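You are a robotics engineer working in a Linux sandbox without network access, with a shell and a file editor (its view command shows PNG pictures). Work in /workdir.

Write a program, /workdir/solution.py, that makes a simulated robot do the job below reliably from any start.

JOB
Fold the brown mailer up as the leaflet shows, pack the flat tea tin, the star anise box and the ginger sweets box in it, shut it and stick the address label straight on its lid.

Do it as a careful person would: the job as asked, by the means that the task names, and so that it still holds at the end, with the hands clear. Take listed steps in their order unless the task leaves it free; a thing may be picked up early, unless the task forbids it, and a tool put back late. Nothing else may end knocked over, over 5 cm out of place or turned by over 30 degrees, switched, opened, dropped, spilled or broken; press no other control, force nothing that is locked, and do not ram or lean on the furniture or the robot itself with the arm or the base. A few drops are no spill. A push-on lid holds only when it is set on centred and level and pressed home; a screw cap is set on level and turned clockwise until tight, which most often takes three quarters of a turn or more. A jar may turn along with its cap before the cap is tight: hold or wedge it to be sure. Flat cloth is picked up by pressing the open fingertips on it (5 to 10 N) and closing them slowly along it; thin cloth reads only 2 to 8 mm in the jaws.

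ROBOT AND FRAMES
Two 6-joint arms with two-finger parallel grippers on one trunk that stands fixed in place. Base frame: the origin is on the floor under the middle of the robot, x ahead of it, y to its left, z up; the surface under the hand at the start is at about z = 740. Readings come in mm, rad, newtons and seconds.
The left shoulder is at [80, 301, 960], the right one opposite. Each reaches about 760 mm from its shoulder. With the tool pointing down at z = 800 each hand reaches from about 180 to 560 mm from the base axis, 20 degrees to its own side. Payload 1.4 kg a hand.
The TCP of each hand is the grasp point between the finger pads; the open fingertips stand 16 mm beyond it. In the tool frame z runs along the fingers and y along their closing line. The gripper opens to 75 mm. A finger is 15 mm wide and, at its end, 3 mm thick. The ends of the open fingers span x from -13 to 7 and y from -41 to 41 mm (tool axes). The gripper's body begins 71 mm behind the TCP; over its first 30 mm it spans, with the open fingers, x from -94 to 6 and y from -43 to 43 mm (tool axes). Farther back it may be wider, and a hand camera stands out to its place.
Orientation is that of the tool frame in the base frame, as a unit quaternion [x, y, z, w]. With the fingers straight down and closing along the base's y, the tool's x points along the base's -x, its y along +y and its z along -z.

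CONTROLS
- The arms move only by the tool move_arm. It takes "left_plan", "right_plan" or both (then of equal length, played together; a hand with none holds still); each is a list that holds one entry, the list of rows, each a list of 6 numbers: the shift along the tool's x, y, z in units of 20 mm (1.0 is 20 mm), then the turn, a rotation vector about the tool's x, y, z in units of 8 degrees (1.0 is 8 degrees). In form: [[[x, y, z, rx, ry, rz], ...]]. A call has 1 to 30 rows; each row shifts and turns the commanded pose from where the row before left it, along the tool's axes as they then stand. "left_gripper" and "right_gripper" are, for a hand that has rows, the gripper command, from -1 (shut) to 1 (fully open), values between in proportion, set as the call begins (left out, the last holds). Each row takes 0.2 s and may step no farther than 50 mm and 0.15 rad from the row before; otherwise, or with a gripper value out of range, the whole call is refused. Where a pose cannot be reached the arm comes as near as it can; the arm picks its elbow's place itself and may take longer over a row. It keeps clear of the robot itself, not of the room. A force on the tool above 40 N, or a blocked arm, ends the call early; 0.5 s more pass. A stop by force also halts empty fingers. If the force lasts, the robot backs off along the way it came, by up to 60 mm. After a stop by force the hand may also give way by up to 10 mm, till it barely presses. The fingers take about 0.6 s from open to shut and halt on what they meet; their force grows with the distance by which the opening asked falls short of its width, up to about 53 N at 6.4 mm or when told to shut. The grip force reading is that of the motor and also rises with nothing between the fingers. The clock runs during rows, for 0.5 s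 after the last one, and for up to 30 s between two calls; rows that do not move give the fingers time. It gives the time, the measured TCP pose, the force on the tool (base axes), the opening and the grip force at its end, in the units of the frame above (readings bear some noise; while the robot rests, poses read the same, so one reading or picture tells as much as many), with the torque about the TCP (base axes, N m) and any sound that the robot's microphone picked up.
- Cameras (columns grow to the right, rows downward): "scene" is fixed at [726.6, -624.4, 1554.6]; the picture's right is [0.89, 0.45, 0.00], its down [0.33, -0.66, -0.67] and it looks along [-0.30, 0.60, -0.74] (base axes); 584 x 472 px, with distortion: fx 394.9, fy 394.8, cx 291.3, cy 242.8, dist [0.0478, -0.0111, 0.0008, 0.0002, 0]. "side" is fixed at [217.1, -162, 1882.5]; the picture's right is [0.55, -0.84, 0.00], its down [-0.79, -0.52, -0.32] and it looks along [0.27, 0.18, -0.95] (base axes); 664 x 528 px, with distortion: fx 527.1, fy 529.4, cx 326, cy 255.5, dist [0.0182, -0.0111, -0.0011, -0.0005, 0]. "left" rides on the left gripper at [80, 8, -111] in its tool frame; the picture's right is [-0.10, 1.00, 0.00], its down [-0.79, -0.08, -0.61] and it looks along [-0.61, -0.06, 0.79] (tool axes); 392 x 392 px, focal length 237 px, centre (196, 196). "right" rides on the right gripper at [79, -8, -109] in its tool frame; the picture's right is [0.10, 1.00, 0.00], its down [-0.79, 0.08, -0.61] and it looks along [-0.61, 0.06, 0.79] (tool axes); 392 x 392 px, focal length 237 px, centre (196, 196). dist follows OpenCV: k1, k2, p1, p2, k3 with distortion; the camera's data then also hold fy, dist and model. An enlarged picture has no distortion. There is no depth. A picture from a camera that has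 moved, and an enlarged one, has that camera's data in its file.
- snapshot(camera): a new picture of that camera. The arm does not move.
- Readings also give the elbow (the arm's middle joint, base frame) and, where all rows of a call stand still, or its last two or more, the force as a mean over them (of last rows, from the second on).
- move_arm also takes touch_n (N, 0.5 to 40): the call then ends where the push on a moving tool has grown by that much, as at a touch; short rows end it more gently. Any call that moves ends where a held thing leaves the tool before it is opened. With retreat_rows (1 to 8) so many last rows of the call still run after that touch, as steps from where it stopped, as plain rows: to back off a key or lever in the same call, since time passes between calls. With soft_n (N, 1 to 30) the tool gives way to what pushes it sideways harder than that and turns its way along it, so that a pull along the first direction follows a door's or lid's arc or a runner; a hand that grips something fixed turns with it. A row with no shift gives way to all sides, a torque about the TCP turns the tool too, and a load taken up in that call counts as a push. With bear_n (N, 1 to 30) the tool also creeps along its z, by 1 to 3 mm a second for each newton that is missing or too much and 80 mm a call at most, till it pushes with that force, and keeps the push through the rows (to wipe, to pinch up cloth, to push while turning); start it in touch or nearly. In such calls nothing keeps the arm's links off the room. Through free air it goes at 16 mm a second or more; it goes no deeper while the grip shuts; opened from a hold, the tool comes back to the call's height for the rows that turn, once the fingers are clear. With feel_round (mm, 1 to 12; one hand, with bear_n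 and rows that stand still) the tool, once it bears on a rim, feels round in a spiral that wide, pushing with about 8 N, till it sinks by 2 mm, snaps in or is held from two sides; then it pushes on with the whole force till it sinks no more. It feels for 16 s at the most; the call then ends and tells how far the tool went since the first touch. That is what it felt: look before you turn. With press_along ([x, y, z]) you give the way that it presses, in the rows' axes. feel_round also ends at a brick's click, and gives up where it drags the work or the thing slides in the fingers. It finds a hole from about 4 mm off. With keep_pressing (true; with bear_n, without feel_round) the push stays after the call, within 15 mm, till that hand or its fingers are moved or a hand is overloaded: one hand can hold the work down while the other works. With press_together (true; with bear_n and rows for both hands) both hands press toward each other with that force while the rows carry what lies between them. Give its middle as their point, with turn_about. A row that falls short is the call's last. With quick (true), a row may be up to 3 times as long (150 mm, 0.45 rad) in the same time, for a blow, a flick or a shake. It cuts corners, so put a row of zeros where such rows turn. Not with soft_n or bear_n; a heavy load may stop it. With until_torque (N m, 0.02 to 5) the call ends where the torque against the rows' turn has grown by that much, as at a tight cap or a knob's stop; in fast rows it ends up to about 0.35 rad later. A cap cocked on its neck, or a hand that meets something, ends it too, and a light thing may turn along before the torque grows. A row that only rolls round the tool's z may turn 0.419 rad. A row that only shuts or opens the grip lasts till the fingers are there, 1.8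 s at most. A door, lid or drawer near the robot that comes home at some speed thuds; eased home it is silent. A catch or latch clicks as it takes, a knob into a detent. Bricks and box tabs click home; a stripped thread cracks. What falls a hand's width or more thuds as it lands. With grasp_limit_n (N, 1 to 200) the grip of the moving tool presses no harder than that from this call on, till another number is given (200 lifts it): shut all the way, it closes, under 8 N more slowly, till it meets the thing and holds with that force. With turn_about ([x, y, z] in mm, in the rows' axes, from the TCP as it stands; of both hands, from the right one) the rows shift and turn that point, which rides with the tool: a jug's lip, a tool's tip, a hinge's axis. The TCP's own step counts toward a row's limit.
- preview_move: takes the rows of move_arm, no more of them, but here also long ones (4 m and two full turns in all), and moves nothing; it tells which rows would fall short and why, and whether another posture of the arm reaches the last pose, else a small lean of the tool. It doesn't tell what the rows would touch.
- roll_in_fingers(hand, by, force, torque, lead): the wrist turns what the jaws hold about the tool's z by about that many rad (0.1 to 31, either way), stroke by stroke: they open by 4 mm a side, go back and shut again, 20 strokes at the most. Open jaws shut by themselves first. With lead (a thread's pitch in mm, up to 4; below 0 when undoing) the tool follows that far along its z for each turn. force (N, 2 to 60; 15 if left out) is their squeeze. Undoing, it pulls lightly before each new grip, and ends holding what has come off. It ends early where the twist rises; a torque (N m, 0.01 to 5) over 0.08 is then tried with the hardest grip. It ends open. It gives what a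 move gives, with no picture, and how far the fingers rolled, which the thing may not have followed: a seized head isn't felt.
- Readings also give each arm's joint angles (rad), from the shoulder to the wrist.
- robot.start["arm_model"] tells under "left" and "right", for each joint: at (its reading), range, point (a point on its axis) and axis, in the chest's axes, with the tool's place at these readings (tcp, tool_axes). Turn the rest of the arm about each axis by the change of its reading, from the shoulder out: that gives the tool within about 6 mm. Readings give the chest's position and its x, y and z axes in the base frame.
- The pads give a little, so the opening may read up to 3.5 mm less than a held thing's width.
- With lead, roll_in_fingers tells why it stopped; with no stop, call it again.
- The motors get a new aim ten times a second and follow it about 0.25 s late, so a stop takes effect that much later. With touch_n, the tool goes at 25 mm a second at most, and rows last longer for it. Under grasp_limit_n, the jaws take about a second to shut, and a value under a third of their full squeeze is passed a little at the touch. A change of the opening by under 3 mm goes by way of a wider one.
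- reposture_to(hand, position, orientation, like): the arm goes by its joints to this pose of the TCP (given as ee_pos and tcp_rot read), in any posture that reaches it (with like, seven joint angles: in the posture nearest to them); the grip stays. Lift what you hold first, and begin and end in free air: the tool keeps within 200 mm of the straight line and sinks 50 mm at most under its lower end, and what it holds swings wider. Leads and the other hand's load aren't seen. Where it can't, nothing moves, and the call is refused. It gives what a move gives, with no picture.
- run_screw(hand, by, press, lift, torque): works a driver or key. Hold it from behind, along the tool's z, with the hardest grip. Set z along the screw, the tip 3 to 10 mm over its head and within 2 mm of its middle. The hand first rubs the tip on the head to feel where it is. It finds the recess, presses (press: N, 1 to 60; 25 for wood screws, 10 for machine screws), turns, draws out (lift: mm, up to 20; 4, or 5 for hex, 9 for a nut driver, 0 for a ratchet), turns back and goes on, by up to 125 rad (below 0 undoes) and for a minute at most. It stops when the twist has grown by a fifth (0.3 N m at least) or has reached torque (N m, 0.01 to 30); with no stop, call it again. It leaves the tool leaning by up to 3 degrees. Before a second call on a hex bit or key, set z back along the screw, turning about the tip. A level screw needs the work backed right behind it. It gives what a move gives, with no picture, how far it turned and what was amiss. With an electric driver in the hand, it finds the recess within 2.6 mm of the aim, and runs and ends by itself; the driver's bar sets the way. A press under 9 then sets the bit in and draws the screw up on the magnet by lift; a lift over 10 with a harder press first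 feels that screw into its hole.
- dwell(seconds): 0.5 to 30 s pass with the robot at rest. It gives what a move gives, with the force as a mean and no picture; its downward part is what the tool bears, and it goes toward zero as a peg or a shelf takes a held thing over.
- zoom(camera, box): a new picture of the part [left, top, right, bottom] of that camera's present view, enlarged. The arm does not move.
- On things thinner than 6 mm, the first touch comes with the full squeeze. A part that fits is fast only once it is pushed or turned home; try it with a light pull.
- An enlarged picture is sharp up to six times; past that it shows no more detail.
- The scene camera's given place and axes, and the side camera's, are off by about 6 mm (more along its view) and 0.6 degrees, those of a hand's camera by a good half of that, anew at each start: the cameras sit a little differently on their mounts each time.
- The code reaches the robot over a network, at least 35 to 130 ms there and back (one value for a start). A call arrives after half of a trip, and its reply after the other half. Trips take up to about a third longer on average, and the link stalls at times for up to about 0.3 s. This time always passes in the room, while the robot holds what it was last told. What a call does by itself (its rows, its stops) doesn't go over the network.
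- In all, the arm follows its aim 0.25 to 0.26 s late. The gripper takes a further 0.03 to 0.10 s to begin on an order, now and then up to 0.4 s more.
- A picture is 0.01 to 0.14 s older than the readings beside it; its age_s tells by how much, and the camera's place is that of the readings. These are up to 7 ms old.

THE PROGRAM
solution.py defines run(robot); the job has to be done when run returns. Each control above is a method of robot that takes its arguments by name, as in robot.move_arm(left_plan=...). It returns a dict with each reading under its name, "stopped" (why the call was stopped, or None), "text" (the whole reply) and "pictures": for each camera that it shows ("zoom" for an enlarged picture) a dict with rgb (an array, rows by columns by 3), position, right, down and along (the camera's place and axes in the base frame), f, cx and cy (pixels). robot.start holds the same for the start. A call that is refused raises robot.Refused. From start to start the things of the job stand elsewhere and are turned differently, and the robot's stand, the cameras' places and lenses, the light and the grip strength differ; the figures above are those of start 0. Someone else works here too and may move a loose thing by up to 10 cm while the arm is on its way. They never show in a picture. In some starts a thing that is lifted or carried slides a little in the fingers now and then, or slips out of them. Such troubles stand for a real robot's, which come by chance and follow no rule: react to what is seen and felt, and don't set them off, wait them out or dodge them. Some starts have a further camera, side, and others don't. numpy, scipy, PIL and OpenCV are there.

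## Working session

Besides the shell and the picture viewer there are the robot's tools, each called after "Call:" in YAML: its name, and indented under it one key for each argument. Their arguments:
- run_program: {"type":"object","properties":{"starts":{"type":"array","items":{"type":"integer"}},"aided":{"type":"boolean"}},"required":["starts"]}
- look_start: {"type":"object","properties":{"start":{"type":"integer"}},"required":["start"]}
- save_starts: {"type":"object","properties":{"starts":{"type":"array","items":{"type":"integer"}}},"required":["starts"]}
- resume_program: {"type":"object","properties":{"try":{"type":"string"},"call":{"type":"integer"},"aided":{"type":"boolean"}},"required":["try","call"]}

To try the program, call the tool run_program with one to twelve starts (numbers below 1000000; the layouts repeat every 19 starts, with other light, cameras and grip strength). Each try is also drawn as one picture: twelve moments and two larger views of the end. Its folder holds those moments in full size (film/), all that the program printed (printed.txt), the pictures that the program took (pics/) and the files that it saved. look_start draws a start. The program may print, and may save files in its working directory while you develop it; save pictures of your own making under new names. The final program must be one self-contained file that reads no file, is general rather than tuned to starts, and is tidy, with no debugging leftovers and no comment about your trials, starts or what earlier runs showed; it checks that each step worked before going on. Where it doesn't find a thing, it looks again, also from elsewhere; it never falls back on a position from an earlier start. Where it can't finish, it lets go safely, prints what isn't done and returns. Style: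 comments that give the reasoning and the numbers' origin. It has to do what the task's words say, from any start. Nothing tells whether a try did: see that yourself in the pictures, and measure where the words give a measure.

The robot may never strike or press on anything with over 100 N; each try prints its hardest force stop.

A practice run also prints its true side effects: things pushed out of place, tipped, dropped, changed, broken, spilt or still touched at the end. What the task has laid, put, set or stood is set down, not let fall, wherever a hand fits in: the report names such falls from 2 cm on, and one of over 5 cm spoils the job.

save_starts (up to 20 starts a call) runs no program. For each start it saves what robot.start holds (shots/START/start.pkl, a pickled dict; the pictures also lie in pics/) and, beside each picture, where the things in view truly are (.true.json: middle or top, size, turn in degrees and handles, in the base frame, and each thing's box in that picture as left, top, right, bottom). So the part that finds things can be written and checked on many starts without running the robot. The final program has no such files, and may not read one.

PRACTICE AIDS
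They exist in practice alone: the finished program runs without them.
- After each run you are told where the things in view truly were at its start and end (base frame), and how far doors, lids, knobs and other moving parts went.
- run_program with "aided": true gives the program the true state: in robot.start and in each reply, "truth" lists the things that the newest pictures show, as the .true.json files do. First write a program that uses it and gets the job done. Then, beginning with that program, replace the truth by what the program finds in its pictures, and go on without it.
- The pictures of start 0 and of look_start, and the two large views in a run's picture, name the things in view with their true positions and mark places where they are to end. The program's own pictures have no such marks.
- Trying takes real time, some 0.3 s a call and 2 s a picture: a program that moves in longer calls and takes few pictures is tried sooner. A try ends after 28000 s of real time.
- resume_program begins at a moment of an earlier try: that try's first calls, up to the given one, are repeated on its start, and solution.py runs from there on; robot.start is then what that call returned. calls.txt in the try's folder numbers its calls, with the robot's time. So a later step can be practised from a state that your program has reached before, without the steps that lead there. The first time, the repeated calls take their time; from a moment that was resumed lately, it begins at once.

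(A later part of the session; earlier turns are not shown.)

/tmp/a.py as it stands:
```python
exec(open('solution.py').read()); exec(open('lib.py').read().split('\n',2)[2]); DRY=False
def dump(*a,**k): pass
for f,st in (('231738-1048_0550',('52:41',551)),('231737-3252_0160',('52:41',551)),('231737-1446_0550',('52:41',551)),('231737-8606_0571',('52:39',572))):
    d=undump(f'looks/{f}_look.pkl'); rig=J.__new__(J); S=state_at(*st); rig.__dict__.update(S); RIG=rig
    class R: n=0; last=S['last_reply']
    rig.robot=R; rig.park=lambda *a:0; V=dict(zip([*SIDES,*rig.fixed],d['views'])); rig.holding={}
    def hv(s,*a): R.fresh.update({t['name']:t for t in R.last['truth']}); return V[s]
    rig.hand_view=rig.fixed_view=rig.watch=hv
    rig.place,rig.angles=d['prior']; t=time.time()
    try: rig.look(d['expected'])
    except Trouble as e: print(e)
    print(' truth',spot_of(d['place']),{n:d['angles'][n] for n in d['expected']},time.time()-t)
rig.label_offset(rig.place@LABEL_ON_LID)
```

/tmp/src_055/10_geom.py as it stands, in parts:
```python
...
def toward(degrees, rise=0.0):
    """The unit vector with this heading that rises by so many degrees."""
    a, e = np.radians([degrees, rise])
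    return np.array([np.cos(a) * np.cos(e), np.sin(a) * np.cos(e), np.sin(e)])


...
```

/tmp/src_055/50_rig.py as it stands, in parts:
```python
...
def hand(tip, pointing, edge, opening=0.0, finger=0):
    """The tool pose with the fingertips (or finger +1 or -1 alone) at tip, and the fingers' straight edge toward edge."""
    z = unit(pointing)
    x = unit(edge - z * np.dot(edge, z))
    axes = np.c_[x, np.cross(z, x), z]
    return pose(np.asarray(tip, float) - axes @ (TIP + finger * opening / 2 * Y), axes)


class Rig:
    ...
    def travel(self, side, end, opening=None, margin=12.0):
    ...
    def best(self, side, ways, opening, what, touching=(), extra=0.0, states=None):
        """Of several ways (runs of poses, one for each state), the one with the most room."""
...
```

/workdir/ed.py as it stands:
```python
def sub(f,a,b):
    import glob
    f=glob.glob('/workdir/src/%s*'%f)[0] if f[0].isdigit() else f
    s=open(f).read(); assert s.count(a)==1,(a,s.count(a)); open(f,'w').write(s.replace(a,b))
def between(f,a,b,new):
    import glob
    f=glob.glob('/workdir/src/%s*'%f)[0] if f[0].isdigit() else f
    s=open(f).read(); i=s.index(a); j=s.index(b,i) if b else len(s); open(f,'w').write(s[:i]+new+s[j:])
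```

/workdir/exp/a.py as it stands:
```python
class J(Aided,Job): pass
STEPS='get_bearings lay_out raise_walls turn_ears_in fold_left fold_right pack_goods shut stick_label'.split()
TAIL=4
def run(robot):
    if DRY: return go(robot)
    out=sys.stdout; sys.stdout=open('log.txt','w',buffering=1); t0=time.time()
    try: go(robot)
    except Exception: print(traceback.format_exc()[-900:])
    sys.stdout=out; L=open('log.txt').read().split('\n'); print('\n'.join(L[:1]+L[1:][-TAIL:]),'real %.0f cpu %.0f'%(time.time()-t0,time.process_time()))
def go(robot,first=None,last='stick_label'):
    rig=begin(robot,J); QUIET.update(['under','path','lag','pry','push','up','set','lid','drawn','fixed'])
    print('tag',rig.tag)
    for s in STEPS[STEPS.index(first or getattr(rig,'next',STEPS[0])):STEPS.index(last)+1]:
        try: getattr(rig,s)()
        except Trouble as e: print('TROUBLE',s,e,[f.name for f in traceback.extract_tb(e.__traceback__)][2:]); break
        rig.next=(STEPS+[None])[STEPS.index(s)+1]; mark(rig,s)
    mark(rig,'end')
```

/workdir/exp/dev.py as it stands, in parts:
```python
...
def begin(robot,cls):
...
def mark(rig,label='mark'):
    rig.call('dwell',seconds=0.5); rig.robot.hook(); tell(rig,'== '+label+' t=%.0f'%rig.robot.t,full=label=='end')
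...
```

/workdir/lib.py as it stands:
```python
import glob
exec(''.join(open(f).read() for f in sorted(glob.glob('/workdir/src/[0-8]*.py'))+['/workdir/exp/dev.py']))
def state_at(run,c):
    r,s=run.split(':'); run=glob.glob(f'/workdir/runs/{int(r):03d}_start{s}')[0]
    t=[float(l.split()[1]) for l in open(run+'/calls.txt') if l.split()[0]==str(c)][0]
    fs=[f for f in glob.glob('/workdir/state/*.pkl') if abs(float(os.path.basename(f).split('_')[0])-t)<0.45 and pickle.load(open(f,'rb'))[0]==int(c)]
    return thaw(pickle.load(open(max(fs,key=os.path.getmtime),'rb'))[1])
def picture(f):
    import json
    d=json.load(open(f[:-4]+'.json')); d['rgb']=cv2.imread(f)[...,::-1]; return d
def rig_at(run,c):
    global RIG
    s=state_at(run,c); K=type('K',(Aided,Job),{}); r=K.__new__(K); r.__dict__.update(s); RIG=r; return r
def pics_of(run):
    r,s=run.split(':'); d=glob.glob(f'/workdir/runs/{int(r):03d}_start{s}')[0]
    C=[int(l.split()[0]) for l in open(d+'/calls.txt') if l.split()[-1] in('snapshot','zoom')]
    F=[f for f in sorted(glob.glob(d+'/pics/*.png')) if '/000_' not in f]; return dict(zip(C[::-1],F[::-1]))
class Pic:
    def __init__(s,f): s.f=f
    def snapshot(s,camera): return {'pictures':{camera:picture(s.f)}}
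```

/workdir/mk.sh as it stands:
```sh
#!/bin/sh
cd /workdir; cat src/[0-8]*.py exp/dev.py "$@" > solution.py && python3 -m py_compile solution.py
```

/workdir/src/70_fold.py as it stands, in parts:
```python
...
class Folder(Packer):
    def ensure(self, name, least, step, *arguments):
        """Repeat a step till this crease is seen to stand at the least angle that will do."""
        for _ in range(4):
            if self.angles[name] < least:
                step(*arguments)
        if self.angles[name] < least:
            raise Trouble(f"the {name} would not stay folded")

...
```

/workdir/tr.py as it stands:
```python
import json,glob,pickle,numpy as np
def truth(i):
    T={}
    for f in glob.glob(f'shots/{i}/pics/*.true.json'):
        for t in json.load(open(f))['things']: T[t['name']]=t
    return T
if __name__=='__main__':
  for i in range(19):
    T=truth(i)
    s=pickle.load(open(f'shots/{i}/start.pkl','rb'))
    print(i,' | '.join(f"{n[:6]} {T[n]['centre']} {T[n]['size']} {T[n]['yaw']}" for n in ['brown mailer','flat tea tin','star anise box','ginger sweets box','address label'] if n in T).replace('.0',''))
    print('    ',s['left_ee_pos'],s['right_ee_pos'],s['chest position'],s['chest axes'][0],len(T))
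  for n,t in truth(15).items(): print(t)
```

```bash
cd /workdir && (V=1 OMP_NUM_THREADS=1 python3 dry2.py lay_out raise_walls 1 15 > /tmp/a1.txt 2>&1 & V=1 OMP_NUM_THREADS=1 python3 dry2.py lay_out raise_walls 11 16 > /tmp/a2.txt 2>&1; wait; cat /tmp/a1.txt /tmp/a2.txt | grep -B2 'get under' | cut -c1-200; grep drag /tmp/a[12].txt)
```

```text
    -48/54/-180
    -39/32/90 WHY -39/32/90 room 42 q 16,58,102,-24,-46,52 own 89 | table -0@4,14 | flat tea tin -4@-56,-80
    l get under the wing cost max 10.1 at 1, mean 6.7
--
    -48/54/180
    -39/32/90 WHY -39/32/90 room 44 q 13,58,102,-26,-44,54 own 89 | table -0@4,14 | star anise box -3@-80,-80 | left wing -4@4,2
    l get under the wing cost max 6.6 at 2, mean 4.5
--
    -48/54/-180
    -69/32/90 WHY -69/32/90 room 11 q 15,86,33,48,-58,15 own 65 | table -0@4,14 | flat tea tin -3@-8,-80
    l get under the wing cost max 12.0 at 1, mean 4.6
--
    -48/54/-180
    -69/32/90 WHY -69/32/90 room 18 q 13,83,40,43,-57,12 own 68 | table -0@4,14 | flat tea tin -4@-8,-80
    l get under the wing cost max 5.9 at 1, mean 3.0
/tmp/a1.txt:    drag 426,90 -81
/tmp/a1.txt:    drag 394,147 -106
/tmp/a1.txt:    drag 426,90 -81
/tmp/a2.txt:    drag 426,90 -81
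/tmp/a2.txt:    drag 391,28 -98
/tmp/a2.txt:    drag 426,90 -80
```

```bash
cd /workdir && cat > /tmp/e.py <<'E'
from ed import *
between('70','                choices = [(skew, flip) for skew','                self.travel(side, way[0], opening=0)','''                choices = [(skew, dip, flip) for skew in range(-36, 37, 6) for dip in (31, 35, 39) for flip in (1, -1)]
                ways = [[self.place @ hand((s * x, 197, z), toward(90 + s * 90 + skew, -dip), flip * toward(skew + 90))
                         for x, z in ((160, 15), (152, 2.2), (132, 2.2))] for skew, dip, flip in choices]
                way = self.best(side, ways, 0, "get under the wing", [wing, "table"], [(c[0] / 30) ** 2 + c[1] / 5 for c in choices])
''')
E
PYTHONPATH=. python3 /tmp/e.py && ./mk.sh exp/a.py && (V=1 OMP_NUM_THREADS=1 python3 dry2.py lay_out raise_walls 1 15 > /tmp/a1.txt 2>&1 & V=1 OMP_NUM_THREADS=1 python3 dry2.py lay_out raise_walls 11 16 > /tmp/a2.txt 2>&1; wait; cat /tmp/a1.txt /tmp/a2.txt | grep -B1 'get under\|TROU\|Error' | cut -c1-200)
cat > exp/b.py <<'E'
def go(robot):
    rig=begin(robot,J); QUIET.update(['under','lid'])
    try: rig.ensure("lid", 86, rig.close_lid, "left")
    except Trouble as e: print('TROUBLE',e)
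    mark(rig,'end')
TAIL=22
E
./mk.sh exp/a.py exp/b.py;  OMP_NUM_THREADS=1 python3 dry.py 55:58 532 | cut -c1-250
```

```text
Traceback (most recent call last):
  File "/workdir/dry.py", line 6, in <module>
    n,st=pickle.load(open(max(fs,key=os.path.getmtime),'rb')); st=thaw(st)
                          ~~~^^^^^^^^^^^^^^^^^^^^^^^^^
ValueError: max() iterable argument is empty
```

```bash
cd /workdir && grep -h -E '/3[159]/' /tmp/a[12].txt | cut -c1-40 | head -4; OMP_NUM_THREADS=1 python3 dry.py 55:58 536 | cut -c1-250
```

```text
    -69/39/90
    -69/39/90 -72/43/90 -63/32/105 -72/2
    -69/39/90
    -69/39/90 -63/32/105 -72/21/90 -72/2
    -9/37/-106 -13/45/-112 -19/54/-120 -18/53/-119 -10/39/-107 -18/53/-119 -28/61/-130 -40/66/-144 -48/68/-153
    53/55/180
    -50/56/-180
    53/55/180
dry ok: 20 calls, 34 s, cpu 1
```

```bash
cd /workdir && ./mk.sh exp/a.py && df -h . | tail -1
```

```text
/dev/vda        252G  5.3G   76G   7% /
```

Call:
run_program:
  starts: [43,47,57,58,61,64,67,68,70,72,73,74]
  aided: true

```text
start 43: the program ran to its end; ended at 1337 s after 557 calls; force stops 0; side effects: none; picture: runs/058_start43/film.png
truly, at the start (base frame, mm): brown mailer middle [351.0, 77.0, 741.0], turned -101.0 degrees; flat tea tin middle [357.0, 367.0, 748.0], turned 117.0 degrees; brown mailer inside top [355.0, 76.0, 743.0], turned -101.0 degrees; star anise box middle [500.0, 462.0, 748.0], turned 99.0 degrees; ginger sweets box middle [573.0, 297.0, 748.0], turned -51.0 degrees; address label middle [387.0, -320.0, 815.0], turned -79.0 degrees; brown mailer right front ear middle [238.0, -20.0, 741.0], turned to -0.0 degrees (shut 90.0, open 0.0); brown mailer right outer wall middle [327.0, -49.0, 741.0], turned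 to -0.0 degrees (shut 90.0, open 0.0); brown mailer right wall top middle [319.0, -86.0, 741.0], turned to 0.0 degrees (shut 90.0, open 0.0); brown mailer front wall middle [259.0, 94.0, 741.0], turned to 0.0 degrees (shut 90.0, open 0.0); brown mailer right inner wall middle [312.0, -123.0, 741.0], turned to 0.0 degrees (shut 90.0, open 0.0); brown mailer left front ear middle [283.0, 208.0, 741.0], turned to -0.0 degrees (shut 90.0, open 0.0); brown mailer right back ear middle [419.0, -55.0, 741.0], turned to 0.0 degrees (shut 90.0, open 0.0); brown mailer left wall top middle [383.0, 239.0, 741.0], turned to 0.0 degrees (shut 90.0, open 0.0); brown mailer left inner wall middle [390.0, 276.0, 741.0], turned to 0.0 degrees (shut 90.0, open 0.0); brown mailer left outer wall middle [375.0, 202.0, 741.0], turned to -0.0 degrees (shut 90.0, open 0.0)
truly, at the end (base frame, mm): brown mailer middle [386.0, 96.0, 741.0], turned -72.0 degrees; flat tea tin middle [396.0, 64.0, 751.0], turned 109.0 degrees; brown mailer inside top [390.0, 97.0, 743.0], turned -72.0 degrees; star anise box middle [375.0, 124.0, 751.0], turned 108.0 degrees; ginger sweets box middle [384.0, 99.0, 768.0], turned -71.0 degrees; address label middle [389.0, 74.0, 812.0], turned -71.0 degrees; brown mailer left wall top middle [358.0, 182.0, 811.0], turned to 81.5 degrees (shut 90.0, open 0.0); brown mailer right wall top middle [414.0, 10.0, 811.0], turned to 81.4 degrees (shut 90.0, open 0.0); brown mailer left lid wing middle [361.0, 175.0, 784.0], turned to 89.1 degrees (shut 90.0, open 0.0); brown mailer left front ear middle [327.0, 172.0, 775.0], turned to 89.5 degrees (shut 90.0, open 0.0); brown mailer left outer wall middle [357.0, 185.0, 776.0], turned to 89.7 degrees (shut 90.0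, open 0.0); brown mailer left inner wall middle [359.0, 178.0, 778.0], turned to 97.9 degrees (shut 90.0, open 0.0); brown mailer right front ear middle [382.0, 0.0, 775.0], turned to 89.5 degrees (shut 90.0, open 0.0); brown mailer left back ear middle [388.0, 192.0, 774.0], turned to 89.5 degrees (shut 90.0, open 0.0); brown mailer right lid wing middle [411.0, 18.0, 784.0], turned to 89.1 degrees (shut 90.0, open 0.0); brown mailer tuck flap middle [332.0, 79.0, 778.0], turned to 90.2 degrees (shut 90.0, open 0.0)
truly, parts that move: brown mailer right front ear turns from 90 (shut) to 0 (open) degrees: -0 at the start, -13 to 151.1 on the way, 89.5 at the end; brown mailer right outer wall turns from 90 (shut) to 0 (open) degrees: -0 at the start, -0 to 90.4 on the way, 89.7 at the end; brown mailer right wall top turns from 90 (shut) to 0 (open) degrees: 0 at the start, 0 to 97.9 on the way, 81.4 at the end; brown mailer front wall turns from 90 (shut) to 0 (open) degrees: 0 at the start, 0 to 142.6 on the way, 89.1 at the end; brown mailer right inner wall turns from 90 (shut) to 0 (open) degrees: 0 at the start, 0 to 108.3 on the way, 97.9 at the end; brown mailer left front ear turns from 90 (shut) to 0 (open) degrees: -0 at the start, -13 to 151.7 on the way, 89.5 at the end; brown mailer right back ear turns from 90 (shut) to 0 (open) degrees: 0 at the start, -25 to 145.1 on the way, 89.5 at the end; brown mailer left wall top turns from 90 (shut) to 0 (open) degrees: 0 at the start, 0 to 99.2 on the way, 81.5 at the end
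tag 232210-6332
    label at [ 2.5 -3.4  0.7] [98.7]
#556 == stick_label t=1336: box 386,96,741 y-72 flap=90
#557 == end t=1337: box 386,96,741 y-72 back=91 flap=90 front=89 LBear=90 LFear=90 Lliner=98 Lrim=82 Lwall=90 Lwing=89 lid=90 RBear=90 RFear=90 Rliner=98 Rrim=81 Rwall=90 Rwing=89
 real 1943 cpu 230

start 47: the program ran to its end; ended at 1378 s after 586 calls; force stops 0; side effects: none; picture: runs/058_start47/film.png
truly, at the start (base frame, mm): brown mailer middle [420.0, -100.0, 741.0], turned -52.0 degrees; flat tea tin middle [385.0, 172.0, 748.0], turned -117.0 degrees; brown mailer inside top [423.0, -98.0, 743.0], turned -52.0 degrees; star anise box middle [449.0, 340.0, 748.0], turned 46.0 degrees; ginger sweets box middle [513.0, 212.0, 748.0], turned 125.0 degrees; address label middle [355.0, -408.0, 815.0], turned -52.0 degrees; brown mailer front wall middle [346.0, -158.0, 741.0], turned to 0.0 degrees (shut 90.0, open 0.0); brown mailer left front ear middle [275.0, -66.0, 741.0], turned to -0.0 degrees (shut 90.0, open 0.0); brown mailer left outer wall middle [341.0, 0.0, 741.0], turned to -0.0 degrees (shut 90.0, open 0.0); brown mailer right front ear middle [419.0, -249.0, 741.0], turned to -0.0 degrees (shut 90.0, open 0.0); brown mailer left wall top middle [317.0, 30.0, 741.0], turned to -0.0 degrees (shut 90.0, open 0.0); brown mailer right outer wall middle [499.0, -201.0, 741.0], turned to -0.0 degrees (shut 90.0, open 0.0); brown mailer left inner wall middle [294.0, 59.0, 741.0], turned to 0.0 degrees (shut 90.0, open 0.0); brown mailer back wall middle [493.0, -42.0, 741.0], turned to -0.0 degrees (shut 90.0, open 0.0); label feeder middle [385.0, -385.0, 777.0], turned -52.0 degrees; brown mailer left back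 ear middle [420.0, 48.0, 741.0], turned to 0.0 degrees (shut 90.0, open 0.0)
truly, at the end (base frame, mm): brown mailer middle [401.0, 106.0, 741.0], turned -72.0 degrees; flat tea tin middle [407.0, 75.0, 751.0], turned -72.0 degrees; brown mailer inside top [404.0, 107.0, 743.0], turned -72.0 degrees; star anise box middle [390.0, 137.0, 751.0], turned 108.0 degrees; ginger sweets box middle [398.0, 110.0, 768.0], turned 107.0 degrees; address label middle [407.0, 79.0, 810.0], turned -72.0 degrees; brown mailer left wall top middle [373.0, 192.0, 811.0], turned to 80.4 degrees (shut 90.0, open 0.0); brown mailer left front ear middle [342.0, 182.0, 775.0], turned to 89.5 degrees (shut 90.0, open 0.0); brown mailer left lid wing middle [376.0, 185.0, 783.0], turned to 89.2 degrees (shut 90.0, open 0.0); brown mailer left outer wall middle [372.0, 195.0, 776.0], turned to 89.7 degrees (shut 90.0, open 0.0); brown mailer left inner wall middle [374.0, 188.0, 778.0], turned to 98.9 degrees (shut 90.0, open 0.0); brown mailer right wall top middle [428.0, 20.0, 811.0], turned to 80.4 degrees (shut 90.0, open 0.0); brown mailer left back ear middle [403.0, 201.0, 774.0], turned to 89.5 degrees (shut 90.0, open 0.0); brown mailer right front ear middle [397.0, 10.0, 775.0], turned to 89.5 degrees (shut 90.0, open 0.0); brown mailer lid middle [401.0, 106.0, 808.0], turned to 91.2 degrees (shut 90.0, open 0.0); brown mailer right lid wing middle [427.0, 28.0, 782.0], turned to 89.2 degrees (shut 90.0, open 0.0)
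truly, parts that move: brown mailer front wall turns from 90 (shut) to 0 (open) degrees: 0 at the start, 0 to 141.7 on the way, 89.1 at the end; brown mailer left front ear turns from 90 (shut) to 0 (open) degrees: -0 at the start, -11 to 145.6 on the way, 89.5 at the end; brown mailer left outer wall turns from 90 (shut) to 0 (open) degrees: -0 at the start, -0 to 90.4 on the way, 89.7 at the end; brown mailer right front ear turns from 90 (shut) to 0 (open) degrees: -0 at the start, -11 to 150.5 on the way, 89.5 at the end; brown mailer left wall top turns from 90 (shut) to 0 (open) degrees: -0 at the start, -0.1 to 96.2 on the way, 80.4 at the end; brown mailer right outer wall turns from 90 (shut) to 0 (open) degrees: -0 at the start, -0 to 90.4 on the way, 89.7 at the end; brown mailer left inner wall turns from 90 (shut) to 0 (open) degrees: 0 at the start, 0 to 110.6 on the way, 98.9 at the end; brown mailer back wall turns from 90 (shut) to 0 (open) degrees: -0 at the start, -0.4 to 145.2 on the way, 91.1 at the end
tag 232209-1553
    label at [ 7.4  0.  -0.1] [94.7]
#585 == stick_label t=1377: box 401,106,741 y-72
#586 == end t=1378: box 401,106,741 y-72 back=91 flap=88 front=89 LBear=90 LFear=90 Lliner=99 Lrim=80 Lwall=90 Lwing=89 lid=91 RBear=90 RFear=90 Rliner=99 Rrim=80 Rwall=90 Rwing=89
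 real 1908 cpu 231

start 57: the program ran to its end; ended at 1503 s after 651 calls; force stops 0; side effects: none; picture: runs/058_start57/film.png
truly, at the start (base frame, mm): brown mailer middle [465.0, 142.0, 741.0], turned 118.0 degrees; flat tea tin middle [429.0, 566.0, 748.0], turned 43.0 degrees; brown mailer inside top [461.0, 140.0, 743.0], turned 118.0 degrees; star anise box middle [354.0, 437.0, 748.0], turned 95.0 degrees; ginger sweets box middle [568.0, 418.0, 748.0], turned -177.0 degrees; address label middle [527.0, -213.0, 815.0], turned -126.0 degrees; brown mailer lid middle [300.0, 56.0, 741.0], turned to -0.0 degrees (shut 90.0, open 0.0); brown mailer tuck flap middle [222.0, 15.0, 741.0], turned to -0.0 degrees (shut 90.0, open 0.0); brown mailer right inner wall middle [370.0, 322.0, 741.0], turned to 0.0 degrees (shut 90.0, open 0.0); brown mailer left lid wing middle [350.0, -40.0, 741.0], turned to 0.0 degrees (shut 90.0, open 0.0); brown mailer right wall top middle [388.0, 289.0, 741.0], turned to 0.0 degrees (shut 90.0, open 0.0); brown mailer back wall middle [382.0, 99.0, 741.0], turned to -0.0 degrees (shut 90.0, open 0.0); brown mailer right lid wing middle [250.0, 151.0, 741.0], turned to 0.0 degrees (shut 90.0, open 0.0); brown mailer right back ear middle [329.0, 202.0, 741.0], turned to 0.0 degrees (shut 90.0, open 0.0); brown mailer right outer wall middle [405.0, 255.0, 741.0], turned to -0.0 degrees (shut 90.0, open 0.0); brown mailer left back ear middle [437.0, -4.0, 741.0], turned to 0.0 degrees (shut 90.0, open 0.0)
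truly, at the end (base frame, mm): brown mailer middle [391.0, 109.0, 741.0], turned -72.0 degrees; flat tea tin middle [398.0, 77.0, 751.0], turned 109.0 degrees; brown mailer inside top [395.0, 110.0, 743.0], turned -72.0 degrees; star anise box middle [381.0, 139.0, 751.0], turned 108.0 degrees; ginger sweets box middle [389.0, 112.0, 768.0], turned 108.0 degrees; address label middle [399.0, 87.0, 810.0], turned -72.0 degrees; brown mailer left wall top middle [363.0, 195.0, 811.0], turned to 81.5 degrees (shut 90.0, open 0.0); brown mailer left front ear middle [332.0, 184.0, 775.0], turned to 89.5 degrees (shut 90.0, open 0.0); brown mailer left lid wing middle [367.0, 187.0, 782.0], turned to 89.2 degrees (shut 90.0, open 0.0); brown mailer right wall top middle [418.0, 23.0, 811.0], turned to 81.3 degrees (shut 90.0, open 0.0); brown mailer left outer wall middle [362.0, 198.0, 776.0], turned to 89.7 degrees (shut 90.0, open 0.0); brown mailer left inner wall middle [365.0, 191.0, 778.0], turned to 97.9 degrees (shut 90.0, open 0.0); brown mailer left back ear middle [394.0, 204.0, 774.0], turned to 89.5 degrees (shut 90.0, open 0.0); brown mailer right front ear middle [387.0, 13.0, 775.0], turned to 89.5 degrees (shut 90.0, open 0.0); brown mailer right lid wing middle [417.0, 30.0, 782.0], turned to 89.2 degrees (shut 90.0, open 0.0); brown mailer lid middle [391.0, 109.0, 808.0], turned to 91.2 degrees (shut 90.0, open 0.0)
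truly, parts that move: brown mailer lid turns from 90 (shut) to 0 (open) degrees: -0 at the start, -13.4 to 91.2 on the way, 91.2 at the end; brown mailer tuck flap turns from 90 (shut) to 0 (open) degrees: -0 at the start, -2.6 to 134.9 on the way, 88.4 at the end; brown mailer right inner wall turns from 90 (shut) to 0 (open) degrees: 0 at the start, 0 to 107.5 on the way, 98 at the end; brown mailer left lid wing turns from 90 (shut) to 0 (open) degrees: 0 at the start, -21.3 to 143.5 on the way, 89.2 at the end; brown mailer right wall top turns from 90 (shut) to 0 (open) degrees: 0 at the start, -0.3 to 98.1 on the way, 81.3 at the end; brown mailer back wall turns from 90 (shut) to 0 (open) degrees: -0 at the start, -0.4 to 147.4 on the way, 91.1 at the end; brown mailer right lid wing turns from 90 (shut) to 0 (open) degrees: 0 at the start, 0 to 149.4 on the way, 89.2 at the end; brown mailer right back ear turns from 90 (shut) to 0 (open) degrees: 0 at the start, -26.8 to 145.9 on the way, 89.5 at the end
tag 232209-3165
    label at [3.1 2.7 0.2] [93.9]
#650 == stick_label t=1502: box 391,109,741 y-72
#651 == end t=1503: box 391,109,741 y-72 back=91 flap=88 front=89 LBear=90 LFear=90 Lliner=98 Lrim=82 Lwall=90 Lwing=89 lid=91 RBear=90 RFear=90 Rliner=98 Rrim=81 Rwall=90 Rwing=89
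 real 2052 cpu 235

start 58: the program ran to its end; ended at 1389 s after 575 calls; force stops 0; side effects: none; picture: runs/058_start58/film.png
truly, at the start (base frame, mm): brown mailer middle [340.0, 54.0, 741.0], turned -105.0 degrees; flat tea tin middle [249.0, 297.0, 748.0], turned 73.0 degrees; brown mailer inside top [343.0, 53.0, 743.0], turned -105.0 degrees; star anise box middle [394.0, 399.0, 748.0], turned 59.0 degrees; ginger sweets box middle [534.0, 285.0, 748.0], turned 117.0 degrees; address label middle [299.0, -366.0, 815.0], turned -94.0 degrees; brown mailer right outer wall middle [307.0, -69.0, 741.0], turned to -0.0 degrees (shut 90.0, open 0.0); brown mailer right front ear middle [221.0, -34.0, 741.0], turned to -0.0 degrees (shut 90.0, open 0.0); brown mailer right wall top middle [297.0, -106.0, 741.0], turned to 0.0 degrees (shut 90.0, open 0.0); brown mailer right inner wall middle [288.0, -142.0, 741.0], turned to 0.0 degrees (shut 90.0, open 0.0); brown mailer front wall middle [250.0, 78.0, 741.0], turned to 0.0 degrees (shut 90.0, open 0.0); brown mailer right back ear middle [399.0, -82.0, 741.0], turned to 0.0 degrees (shut 90.0, open 0.0); brown mailer left front ear middle [280.0, 190.0, 741.0], turned to -0.0 degrees (shut 90.0, open 0.0); brown mailer left inner wall middle [392.0, 251.0, 741.0], turned to 0.0 degrees (shut 90.0, open 0.0); brown mailer left wall top middle [382.0, 215.0, 741.0], turned to 0.0 degrees (shut 90.0, open 0.0); brown mailer back wall middle [430.0, 31.0, 741.0], turned to -0.0 degrees (shut 90.0, open 0.0)
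truly, at the end (base frame, mm): brown mailer middle [396.0, 107.0, 741.0], turned -71.0 degrees; flat tea tin middle [407.0, 77.0, 751.0], turned 109.0 degrees; brown mailer inside top [399.0, 109.0, 743.0], turned -71.0 degrees; star anise box middle [387.0, 137.0, 751.0], turned 108.0 degrees; ginger sweets box middle [396.0, 109.0, 768.0], turned 109.0 degrees; address label middle [403.0, 88.0, 812.0], turned -71.0 degrees; brown mailer left wall top middle [366.0, 193.0, 811.0], turned to 80.9 degrees (shut 90.0, open 0.0); brown mailer left lid wing middle [369.0, 185.0, 784.0], turned to 89.7 degrees (shut 90.0, open 0.0); brown mailer left front ear middle [335.0, 182.0, 775.0], turned to 89.5 degrees (shut 90.0, open 0.0); brown mailer left outer wall middle [365.0, 196.0, 776.0], turned to 89.7 degrees (shut 90.0, open 0.0); brown mailer left inner wall middle [368.0, 189.0, 778.0], turned to 98.5 degrees (shut 90.0, open 0.0); brown mailer right wall top middle [425.0, 22.0, 811.0], turned to 80.8 degrees (shut 90.0, open 0.0); brown mailer left back ear middle [397.0, 203.0, 774.0], turned to 89.5 degrees (shut 90.0, open 0.0); brown mailer right front ear middle [393.0, 11.0, 775.0], turned to 89.5 degrees (shut 90.0, open 0.0); brown mailer lid middle [396.0, 107.0, 810.0], turned to 89.4 degrees (shut 90.0, open 0.0); brown mailer right lid wing middle [423.0, 29.0, 784.0], turned to 89.1 degrees (shut 90.0, open 0.0)
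truly, parts that move: brown mailer right outer wall turns from 90 (shut) to 0 (open) degrees: -0 at the start, -0.2 to 90.4 on the way, 89.7 at the end; brown mailer right front ear turns from 90 (shut) to 0 (open) degrees: -0 at the start, -12.2 to 147.3 on the way, 89.5 at the end; brown mailer right wall top turns from 90 (shut) to 0 (open) degrees: 0 at the start, 0 to 93.9 on the way, 80.8 at the end; brown mailer right inner wall turns from 90 (shut) to 0 (open) degrees: 0 at the start, 0 to 100 on the way, 98.5 at the end; brown mailer front wall turns from 90 (shut) to 0 (open) degrees: 0 at the start, 0 to 142.2 on the way, 89.1 at the end; brown mailer right back ear turns from 90 (shut) to 0 (open) degrees: 0 at the start, -22.7 to 139 on the way, 89.5 at the end; brown mailer left front ear turns from 90 (shut) to 0 (open) degrees: -0 at the start, -12.2 to 150.2 on the way, 89.5 at the end; brown mailer left inner wall turns from 90 (shut) to 0 (open) degrees: 0 at the start, -0.1 to 110.4 on the way, 98.5 at the end
tag 232209-4370
    label at [0.6 1.9 0.8] [96.9]
#574 == stick_label t=1388:
#575 == end t=1389: box 396,107,741 y-71 back=91 flap=90 front=89 LBear=90 LFear=90 Lliner=98 Lrim=81 Lwall=90 Lwing=90 lid=89 RBear=90 RFear=90 Rliner=98 Rrim=81 Rwall=90 Rwing=89
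 real 1958 cpu 228

start 61: the program ran to its end; ended at 1359 s after 554 calls; force stops 0; side effects: none; picture: runs/058_start61/film.png
truly, at the start (base frame, mm): brown mailer middle [428.0, 95.0, 741.0], turned -82.0 degrees; flat tea tin middle [436.0, 382.0, 748.0], turned 7.0 degrees; brown mailer inside top [432.0, 95.0, 743.0], turned -82.0 degrees; star anise box middle [437.0, 534.0, 748.0], turned -7.0 degrees; ginger sweets box middle [537.0, 342.0, 748.0], turned -10.0 degrees; address label middle [394.0, -283.0, 815.0], turned -84.0 degrees; brown mailer right front ear middle [353.0, -33.0, 741.0], turned to -0.0 degrees (shut 90.0, open 0.0); brown mailer front wall middle [336.0, 82.0, 741.0], turned to 0.0 degrees (shut 90.0, open 0.0); brown mailer right outer wall middle [446.0, -32.0, 741.0], turned to -0.0 degrees (shut 90.0, open 0.0); brown mailer right wall top middle [451.0, -70.0, 741.0], turned to 0.0 degrees (shut 90.0, open 0.0); brown mailer right inner wall middle [456.0, -107.0, 741.0], turned to 0.0 degrees (shut 90.0, open 0.0); brown mailer left front ear middle [322.0, 198.0, 741.0], turned to -0.0 degrees (shut 90.0, open 0.0); brown mailer right back ear middle [535.0, -8.0, 741.0], turned to 0.0 degrees (shut 90.0, open 0.0); brown mailer left outer wall middle [411.0, 222.0, 741.0], turned to -0.0 degrees (shut 90.0, open 0.0); brown mailer back wall middle [521.0, 107.0, 741.0], turned to -0.0 degrees (shut 90.0, open 0.0); label feeder middle [432.0, -278.0, 777.0], turned -84.0 degrees
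truly, at the end (base frame, mm): brown mailer middle [398.0, 100.0, 741.0], turned -73.0 degrees; flat tea tin middle [403.0, 68.0, 751.0], turned 107.0 degrees; brown mailer inside top [402.0, 101.0, 743.0], turned -73.0 degrees; star anise box middle [385.0, 129.0, 751.0], turned -72.0 degrees; ginger sweets box middle [393.0, 103.0, 768.0], turned -73.0 degrees; address label middle [396.0, 80.0, 810.0], turned -72.0 degrees; brown mailer left wall top middle [371.0, 186.0, 811.0], turned to 81.7 degrees (shut 90.0, open 0.0); brown mailer left front ear middle [340.0, 176.0, 775.0], turned to 89.5 degrees (shut 90.0, open 0.0); brown mailer right wall top middle [425.0, 14.0, 811.0], turned to 82.5 degrees (shut 90.0, open 0.0); brown mailer left lid wing middle [375.0, 179.0, 782.0], turned to 89.2 degrees (shut 90.0, open 0.0); brown mailer left outer wall middle [370.0, 189.0, 776.0], turned to 89.7 degrees (shut 90.0, open 0.0); brown mailer left inner wall middle [372.0, 183.0, 778.0], turned to 97.6 degrees (shut 90.0, open 0.0); brown mailer right front ear middle [393.0, 4.0, 775.0], turned to 89.5 degrees (shut 90.0, open 0.0); brown mailer left back ear middle [402.0, 196.0, 774.0], turned to 89.5 degrees (shut 90.0, open 0.0); brown mailer right lid wing middle [423.0, 22.0, 782.0], turned to 89.2 degrees (shut 90.0, open 0.0); brown mailer lid middle [398.0, 100.0, 808.0], turned to 91.2 degrees (shut 90.0, open 0.0)
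truly, parts that move: brown mailer right front ear turns from 90 (shut) to 0 (open) degrees: -0 at the start, -14.4 to 147.4 on the way, 89.5 at the end; brown mailer front wall turns from 90 (shut) to 0 (open) degrees: 0 at the start, 0 to 143.3 on the way, 89.1 at the end; brown mailer right outer wall turns from 90 (shut) to 0 (open) degrees: -0 at the start, -0.2 to 90.4 on the way, 89.6 at the end; brown mailer right wall top turns from 90 (shut) to 0 (open) degrees: 0 at the start, 0 to 98.1 on the way, 82.5 at the end; brown mailer right inner wall turns from 90 (shut) to 0 (open) degrees: 0 at the start, -0.1 to 107.4 on the way, 96.8 at the end; brown mailer left front ear turns from 90 (shut) to 0 (open) degrees: -0 at the start, -14.4 to 152.9 on the way, 89.5 at the end; brown mailer right back ear turns from 90 (shut) to 0 (open) degrees: 0 at the start, -26.9 to 134.8 on the way, 89.5 at the end; brown mailer left outer wall turns from 90 (shut) to 0 (open) degrees: -0 at the start, -0 to 90.4 on the way, 89.7 at the end
tag 232210-9135
    label at [-2.1 -6.4  0.8] [100.]
#553 == stick_label t=1358:
#554 == end t=1359: box 398,100,741 y-73 back=91 flap=88 front=89 LBear=90 LFear=90 Lliner=98 Lrim=82 Lwall=90 Lwing=89 lid=91 RBear=90 RFear=90 Rliner=97 Rrim=82 Rwall=90 Rwing=89
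 real 1960 cpu 236

start 64: the program ran to its end; ended at 1397 s after 554 calls; force stops 0; side effects: none; picture: runs/058_start64/film.png
truly, at the start (base frame, mm): brown mailer middle [458.0, 29.0, 741.0], turned -120.0 degrees; flat tea tin middle [430.0, 321.0, 748.0], turned -175.0 degrees; brown mailer inside top [461.0, 27.0, 743.0], turned -120.0 degrees; star anise box middle [531.0, 455.0, 748.0], turned 111.0 degrees; ginger sweets box middle [657.0, 446.0, 748.0], turned -27.0 degrees; address label middle [507.0, -356.0, 815.0], turned -69.0 degrees; brown mailer right front ear middle [320.0, -25.0, 741.0], turned to -0.0 degrees (shut 90.0, open 0.0); brown mailer right wall top middle [375.0, -114.0, 741.0], turned to 0.0 degrees (shut 90.0, open 0.0); brown mailer right outer wall middle [394.0, -81.0, 741.0], turned to -0.0 degrees (shut 90.0, open 0.0); brown mailer right inner wall middle [356.0, -146.0, 741.0], turned to 0.0 degrees (shut 90.0, open 0.0); brown mailer front wall middle [377.0, 76.0, 741.0], turned to 0.0 degrees (shut 90.0, open 0.0); brown mailer right back ear middle [479.0, -118.0, 741.0], turned to 0.0 degrees (shut 90.0, open 0.0); brown mailer left front ear middle [437.0, 176.0, 741.0], turned to -0.0 degrees (shut 90.0, open 0.0); brown mailer back wall middle [539.0, -18.0, 741.0], turned to -0.0 degrees (shut 90.0, open 0.0); brown mailer left outer wall middle [522.0, 140.0, 741.0], turned to -0.0 degrees (shut 90.0, open 0.0); brown mailer left wall top middle [541.0, 173.0, 741.0], turned to 0.0 degrees (shut 90.0, open 0.0)
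truly, at the end (base frame, mm): brown mailer middle [391.0, 103.0, 741.0], turned -73.0 degrees; flat tea tin middle [404.0, 74.0, 751.0], turned -71.0 degrees; brown mailer inside top [395.0, 104.0, 743.0], turned -73.0 degrees; star anise box middle [379.0, 133.0, 751.0], turned 107.0 degrees; ginger sweets box middle [388.0, 106.0, 768.0], turned -73.0 degrees; address label middle [401.0, 81.0, 820.0], turned -74.0 degrees; brown mailer left wall top middle [364.0, 189.0, 811.0], turned to 81.4 degrees (shut 90.0, open 0.0); brown mailer left lid wing middle [364.0, 181.0, 793.0], turned to 89.1 degrees (shut 90.0, open 0.0); brown mailer right wall top middle [417.0, 17.0, 811.0], turned to 80.8 degrees (shut 90.0, open 0.0); brown mailer left front ear middle [333.0, 180.0, 775.0], turned to 89.5 degrees (shut 90.0, open 0.0); brown mailer left outer wall middle [363.0, 193.0, 776.0], turned to 89.7 degrees (shut 90.0, open 0.0); brown mailer left inner wall middle [366.0, 186.0, 778.0], turned to 98.0 degrees (shut 90.0, open 0.0); brown mailer right front ear middle [385.0, 7.0, 775.0], turned to 89.5 degrees (shut 90.0, open 0.0); brown mailer right lid wing middle [412.0, 23.0, 793.0], turned to 89.0 degrees (shut 90.0, open 0.0); brown mailer left back ear middle [395.0, 199.0, 774.0], turned to 89.5 degrees (shut 90.0, open 0.0); brown mailer tuck flap middle [337.0, 87.0, 796.0], turned to 97.8 degrees (shut 90.0, open 0.0)
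truly, parts that move: brown mailer right front ear turns from 90 (shut) to 0 (open) degrees: -0 at the start, -13.9 to 150.8 on the way, 89.5 at the end; brown mailer right wall top turns from 90 (shut) to 0 (open) degrees: 0 at the start, 0 to 98.9 on the way, 80.8 at the end; brown mailer right outer wall turns from 90 (shut) to 0 (open) degrees: -0 at the start, -0.4 to 90.4 on the way, 89.7 at the end; brown mailer right inner wall turns from 90 (shut) to 0 (open) degrees: 0 at the start, 0 to 108 on the way, 98.5 at the end; brown mailer front wall turns from 90 (shut) to 0 (open) degrees: 0 at the start, 0 to 143.1 on the way, 89.1 at the end; brown mailer right back ear turns from 90 (shut) to 0 (open) degrees: 0 at the start, -27.1 to 142.6 on the way, 89.5 at the end; brown mailer left front ear turns from 90 (shut) to 0 (open) degrees: -0 at the start, -13.9 to 152.8 on the way, 89.5 at the end; brown mailer back wall turns from 90 (shut) to 0 (open) degrees: -0 at the start, -0.4 to 147.5 on the way, 91.1 at the end
tag 232209-4971
    label at [4.4 3.1 0.7] [54.8]
#553 == stick_label t=1395: box 391,103,741 y-73 lid=80
#554 == end t=1396: box 391,103,741 y-73 back=91 flap=98 front=89 LBear=90 LFear=90 Lliner=98 Lrim=81 Lwall=90 Lwing=89 lid=80 RBear=90 RFear=90 Rliner=98 Rrim=81 Rwall=90 Rwing=89
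 real 1988 cpu 231

start 67: the program ran to its end; ended at 1021 s after 412 calls; force stops 0; side effects: none; picture: runs/058_start67/film.png
truly, at the start (base frame, mm): brown mailer middle [408.0, 74.0, 741.0], turned -109.0 degrees; flat tea tin middle [385.0, 384.0, 748.0], turned -34.0 degrees; brown mailer inside top [412.0, 73.0, 743.0], turned -109.0 degrees; star anise box middle [574.0, 407.0, 748.0], turned 133.0 degrees; ginger sweets box middle [701.0, 406.0, 748.0], turned -62.0 degrees; address label middle [501.0, -246.0, 815.0], turned -93.0 degrees; brown mailer right front ear middle [283.0, -7.0, 741.0], turned to -0.0 degrees (shut 90.0, open 0.0); brown mailer right outer wall middle [367.0, -47.0, 741.0], turned to -0.0 degrees (shut 90.0, open 0.0); brown mailer right wall top middle [355.0, -83.0, 741.0], turned to 0.0 degrees (shut 90.0, open 0.0); brown mailer right inner wall middle [343.0, -118.0, 741.0], turned to 0.0 degrees (shut 90.0, open 0.0); brown mailer front wall middle [319.0, 104.0, 741.0], turned to 0.0 degrees (shut 90.0, open 0.0); brown mailer right back ear middle [458.0, -66.0, 741.0], turned to 0.0 degrees (shut 90.0, open 0.0); brown mailer back wall middle [496.0, 44.0, 741.0], turned to -0.0 degrees (shut 90.0, open 0.0); brown mailer left front ear middle [358.0, 214.0, 741.0], turned to -0.0 degrees (shut 90.0, open 0.0); brown mailer right lid wing middle [549.0, -88.0, 741.0], turned to 0.0 degrees (shut 90.0, open 0.0); brown mailer left outer wall middle [449.0, 195.0, 741.0], turned to -0.0 degrees (shut 90.0, open 0.0)
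truly, at the end (base frame, mm): brown mailer middle [394.0, 105.0, 741.0], turned -73.0 degrees; flat tea tin middle [406.0, 74.0, 751.0], turned -72.0 degrees; brown mailer inside top [398.0, 107.0, 743.0], turned -73.0 degrees; star anise box middle [387.0, 134.0, 751.0], turned 107.0 degrees; ginger sweets box middle [701.0, 406.0, 748.0], turned -62.0 degrees; address label middle [476.0, -254.0, 785.0], turned -93.0 degrees; brown mailer right wall top middle [421.0, 19.0, 811.0], turned to 80.1 degrees (shut 90.0, open 0.0); brown mailer right front ear middle [390.0, 10.0, 774.0], turned to 89.5 degrees (shut 90.0, open 0.0); brown mailer right lid wing middle [493.0, 23.0, 868.0], turned to 0.0 degrees (shut 90.0, open 0.0); brown mailer tuck flap middle [469.0, 128.0, 955.0], turned to 0.0 degrees (shut 90.0, open 0.0); brown mailer right inner wall middle [420.0, 23.0, 778.0], turned to 99.3 degrees (shut 90.0, open 0.0); brown mailer right outer wall middle [422.0, 16.0, 776.0], turned to 89.7 degrees (shut 90.0, open 0.0); brown mailer front wall middle [338.0, 88.0, 776.0], turned to 90.5 degrees (shut 90.0, open 0.0); brown mailer lid middle [462.0, 126.0, 867.0], turned to 0.2 degrees (shut 90.0, open 0.0); brown mailer right back ear middle [455.0, 30.0, 777.0], turned to 89.5 degrees (shut 90.0, open 0.0); brown mailer left lid wing middle [432.0, 229.0, 867.0], turned to -2.8 degrees (shut 90.0, open 0.0)
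truly, parts that move: brown mailer right front ear turns from 90 (shut) to 0 (open) degrees: -0 at the start, -11.7 to 151.1 on the way, 89.5 at the end; brown mailer right outer wall turns from 90 (shut) to 0 (open) degrees: -0 at the start, -0 to 90.4 on the way, 89.7 at the end; brown mailer right wall top turns from 90 (shut) to 0 (open) degrees: 0 at the start, 0 to 92.8 on the way, 80.1 at the end; brown mailer right inner wall turns from 90 (shut) to 0 (open) degrees: 0 at the start, 0 to 110.3 on the way, 99.3 at the end; brown mailer front wall turns from 90 (shut) to 0 (open) degrees: 0 at the start, 0 to 142 on the way, 90.5 at the end; brown mailer right back ear turns from 90 (shut) to 0 (open) degrees: 0 at the start, -17.7 to 144.3 on the way, 89.5 at the end; brown mailer back wall turns from 90 (shut) to 0 (open) degrees: -0 at the start, -0.4 to 144.1 on the way, 84.6 at the end; brown mailer left front ear turns from 90 (shut) to 0 (open) degrees: -0 at the start, -11.7 to 147.7 on the way, 89.5 at the end
tag 232209-1987
    l reach the ginger sweets box cost max 10000.0 at 0, mean 5000.0
TROUBLE pack_goods the left hand has no room to reach the ginger sweets box ['transfer', 'take', 'draw_near', 'best', 'checked']
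#412 == end t=1021: box 394,105,741 y-73 back=85 front=90 LBear=90 LFear=90 Lliner=98 Lrim=81 Lwall=90 Lwing=-3 RBear=90 RFear=90 Rliner=99 Rrim=80 Rwall=90
 real 1318 cpu 170

start 68: the program ran to its end; ended at 1363 s after 569 calls; force stops 0; side effects: none; picture: runs/058_start68/film.png
truly, at the start (base frame, mm): brown mailer middle [459.0, 90.0, 742.0], turned -118.0 degrees; flat tea tin middle [569.0, 395.0, 748.0], turned 111.0 degrees; brown mailer inside top [462.0, 88.0, 743.0], turned -118.0 degrees; star anise box middle [414.0, 466.0, 748.0], turned 112.0 degrees; ginger sweets box middle [760.0, 323.0, 748.0], turned -29.0 degrees; address label middle [452.0, -264.0, 815.0], turned -110.0 degrees; brown mailer right front ear middle [322.0, 32.0, 741.0], turned to 0.0 degrees (shut 90.0, open 0.0); brown mailer right inner wall middle [362.0, -88.0, 742.0], turned to 0.0 degrees (shut 90.0, open 0.0); brown mailer right wall top middle [380.0, -56.0, 742.0], turned to -0.0 degrees (shut 90.0, open 0.0); brown mailer right outer wall middle [398.0, -22.0, 742.0], turned to 0.0 degrees (shut 90.0, open 0.0); brown mailer front wall middle [377.0, 135.0, 742.0], turned to 0.0 degrees (shut 90.0, open 0.0); brown mailer right back ear middle [484.0, -56.0, 742.0], turned to 0.0 degrees (shut 90.0, open 0.0); brown mailer back wall middle [541.0, 46.0, 742.0], turned to 0.0 degrees (shut 90.0, open 0.0); label feeder middle [488.0, -277.0, 777.0], turned -110.0 degrees; brown mailer right lid wing middle [571.0, -93.0, 742.0], turned to 0.0 degrees (shut 90.0, open 0.0); brown mailer left front ear middle [433.0, 236.0, 742.0], turned to 0.0 degrees (shut 90.0, open 0.0)
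truly, at the end (base frame, mm): brown mailer middle [390.0, 102.0, 741.0], turned -72.0 degrees; address label middle [429.0, -246.0, 784.0], turned -110.0 degrees; label feeder middle [488.0, -277.0, 777.0], turned -110.0 degrees; brown mailer left wall top middle [361.0, 187.0, 811.0], turned to 83.7 degrees (shut 90.0, open 0.0); brown mailer left lid wing middle [365.0, 179.0, 782.0], turned to 91.0 degrees (shut 90.0, open 0.0); brown mailer left outer wall middle [360.0, 190.0, 776.0], turned to 89.6 degrees (shut 90.0, open 0.0); brown mailer left back ear middle [391.0, 197.0, 774.0], turned to 89.5 degrees (shut 90.0, open 0.0); brown mailer lid middle [390.0, 102.0, 808.0], turned to 91.2 degrees (shut 90.0, open 0.0); brown mailer right wall top middle [418.0, 16.0, 811.0], turned to 84.0 degrees (shut 90.0, open 0.0); brown mailer front wall middle [333.0, 83.0, 776.0], turned to 89.2 degrees (shut 90.0, open 0.0); brown mailer tuck flap middle [336.0, 84.0, 775.0], turned to 88.5 degrees (shut 90.0, open 0.0); brown mailer right outer wall middle [419.0, 13.0, 776.0], turned to 89.6 degrees (shut 90.0, open 0.0); brown mailer right inner wall middle [417.0, 20.0, 777.0], turned to 95.4 degrees (shut 90.0, open 0.0); brown mailer right lid wing middle [417.0, 24.0, 782.0], turned to 89.2 degrees (shut 90.0, open 0.0); brown mailer back wall middle [445.0, 120.0, 776.0], turned to 91.1 degrees (shut 90.0, open 0.0); mailer leaflet middle [757.0, -322.0, 873.0], turned -88.0 degrees
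truly, parts that move: brown mailer right front ear turns from 90 (shut) to 0 (open) degrees: 0 at the start, -12.7 to 146.8 on the way, 89.5 at the end; brown mailer right inner wall turns from 90 (shut) to 0 (open) degrees: 0 at the start, 0 to 97.2 on the way, 95.4 at the end; brown mailer right wall top turns from 90 (shut) to 0 (open) degrees: -0 at the start, -0 to 98.1 on the way, 84 at the end; brown mailer right outer wall turns from 90 (shut) to 0 (open) degrees: 0 at the start, -0.1 to 90.4 on the way, 89.6 at the end; brown mailer front wall turns from 90 (shut) to 0 (open) degrees: 0 at the start, -0.1 to 142.4 on the way, 89.2 at the end; brown mailer right back ear turns from 90 (shut) to 0 (open) degrees: 0 at the start, -26.6 to 137 on the way, 89.5 at the end; brown mailer back wall turns from 90 (shut) to 0 (open) degrees: 0 at the start, -0.4 to 147.4 on the way, 91.1 at the end; brown mailer right lid wing turns from 90 (shut) to 0 (open) degrees: 0 at the start, 0 to 143.6 on the way, 89.2 at the end
tag 232210-1121
    found feeder err -27,7,3 sh 37
TROUBLE stick_label the label is not in the fingers ['fetch_label']
#569 == end t=1363: box 390,102,741 y-72 back=91 flap=88 front=89 LBear=90 LFear=90 Lliner=96 Lrim=84 Lwall=90 Lwing=91 lid=91 RBear=90 RFear=90 Rliner=95 Rrim=84 Rwall=90 Rwing=89
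 real 1933 cpu 242

start 70: the program ran to its end; ended at 1318 s after 542 calls; force stops 0; side effects: none; picture: runs/058_start70/film.png
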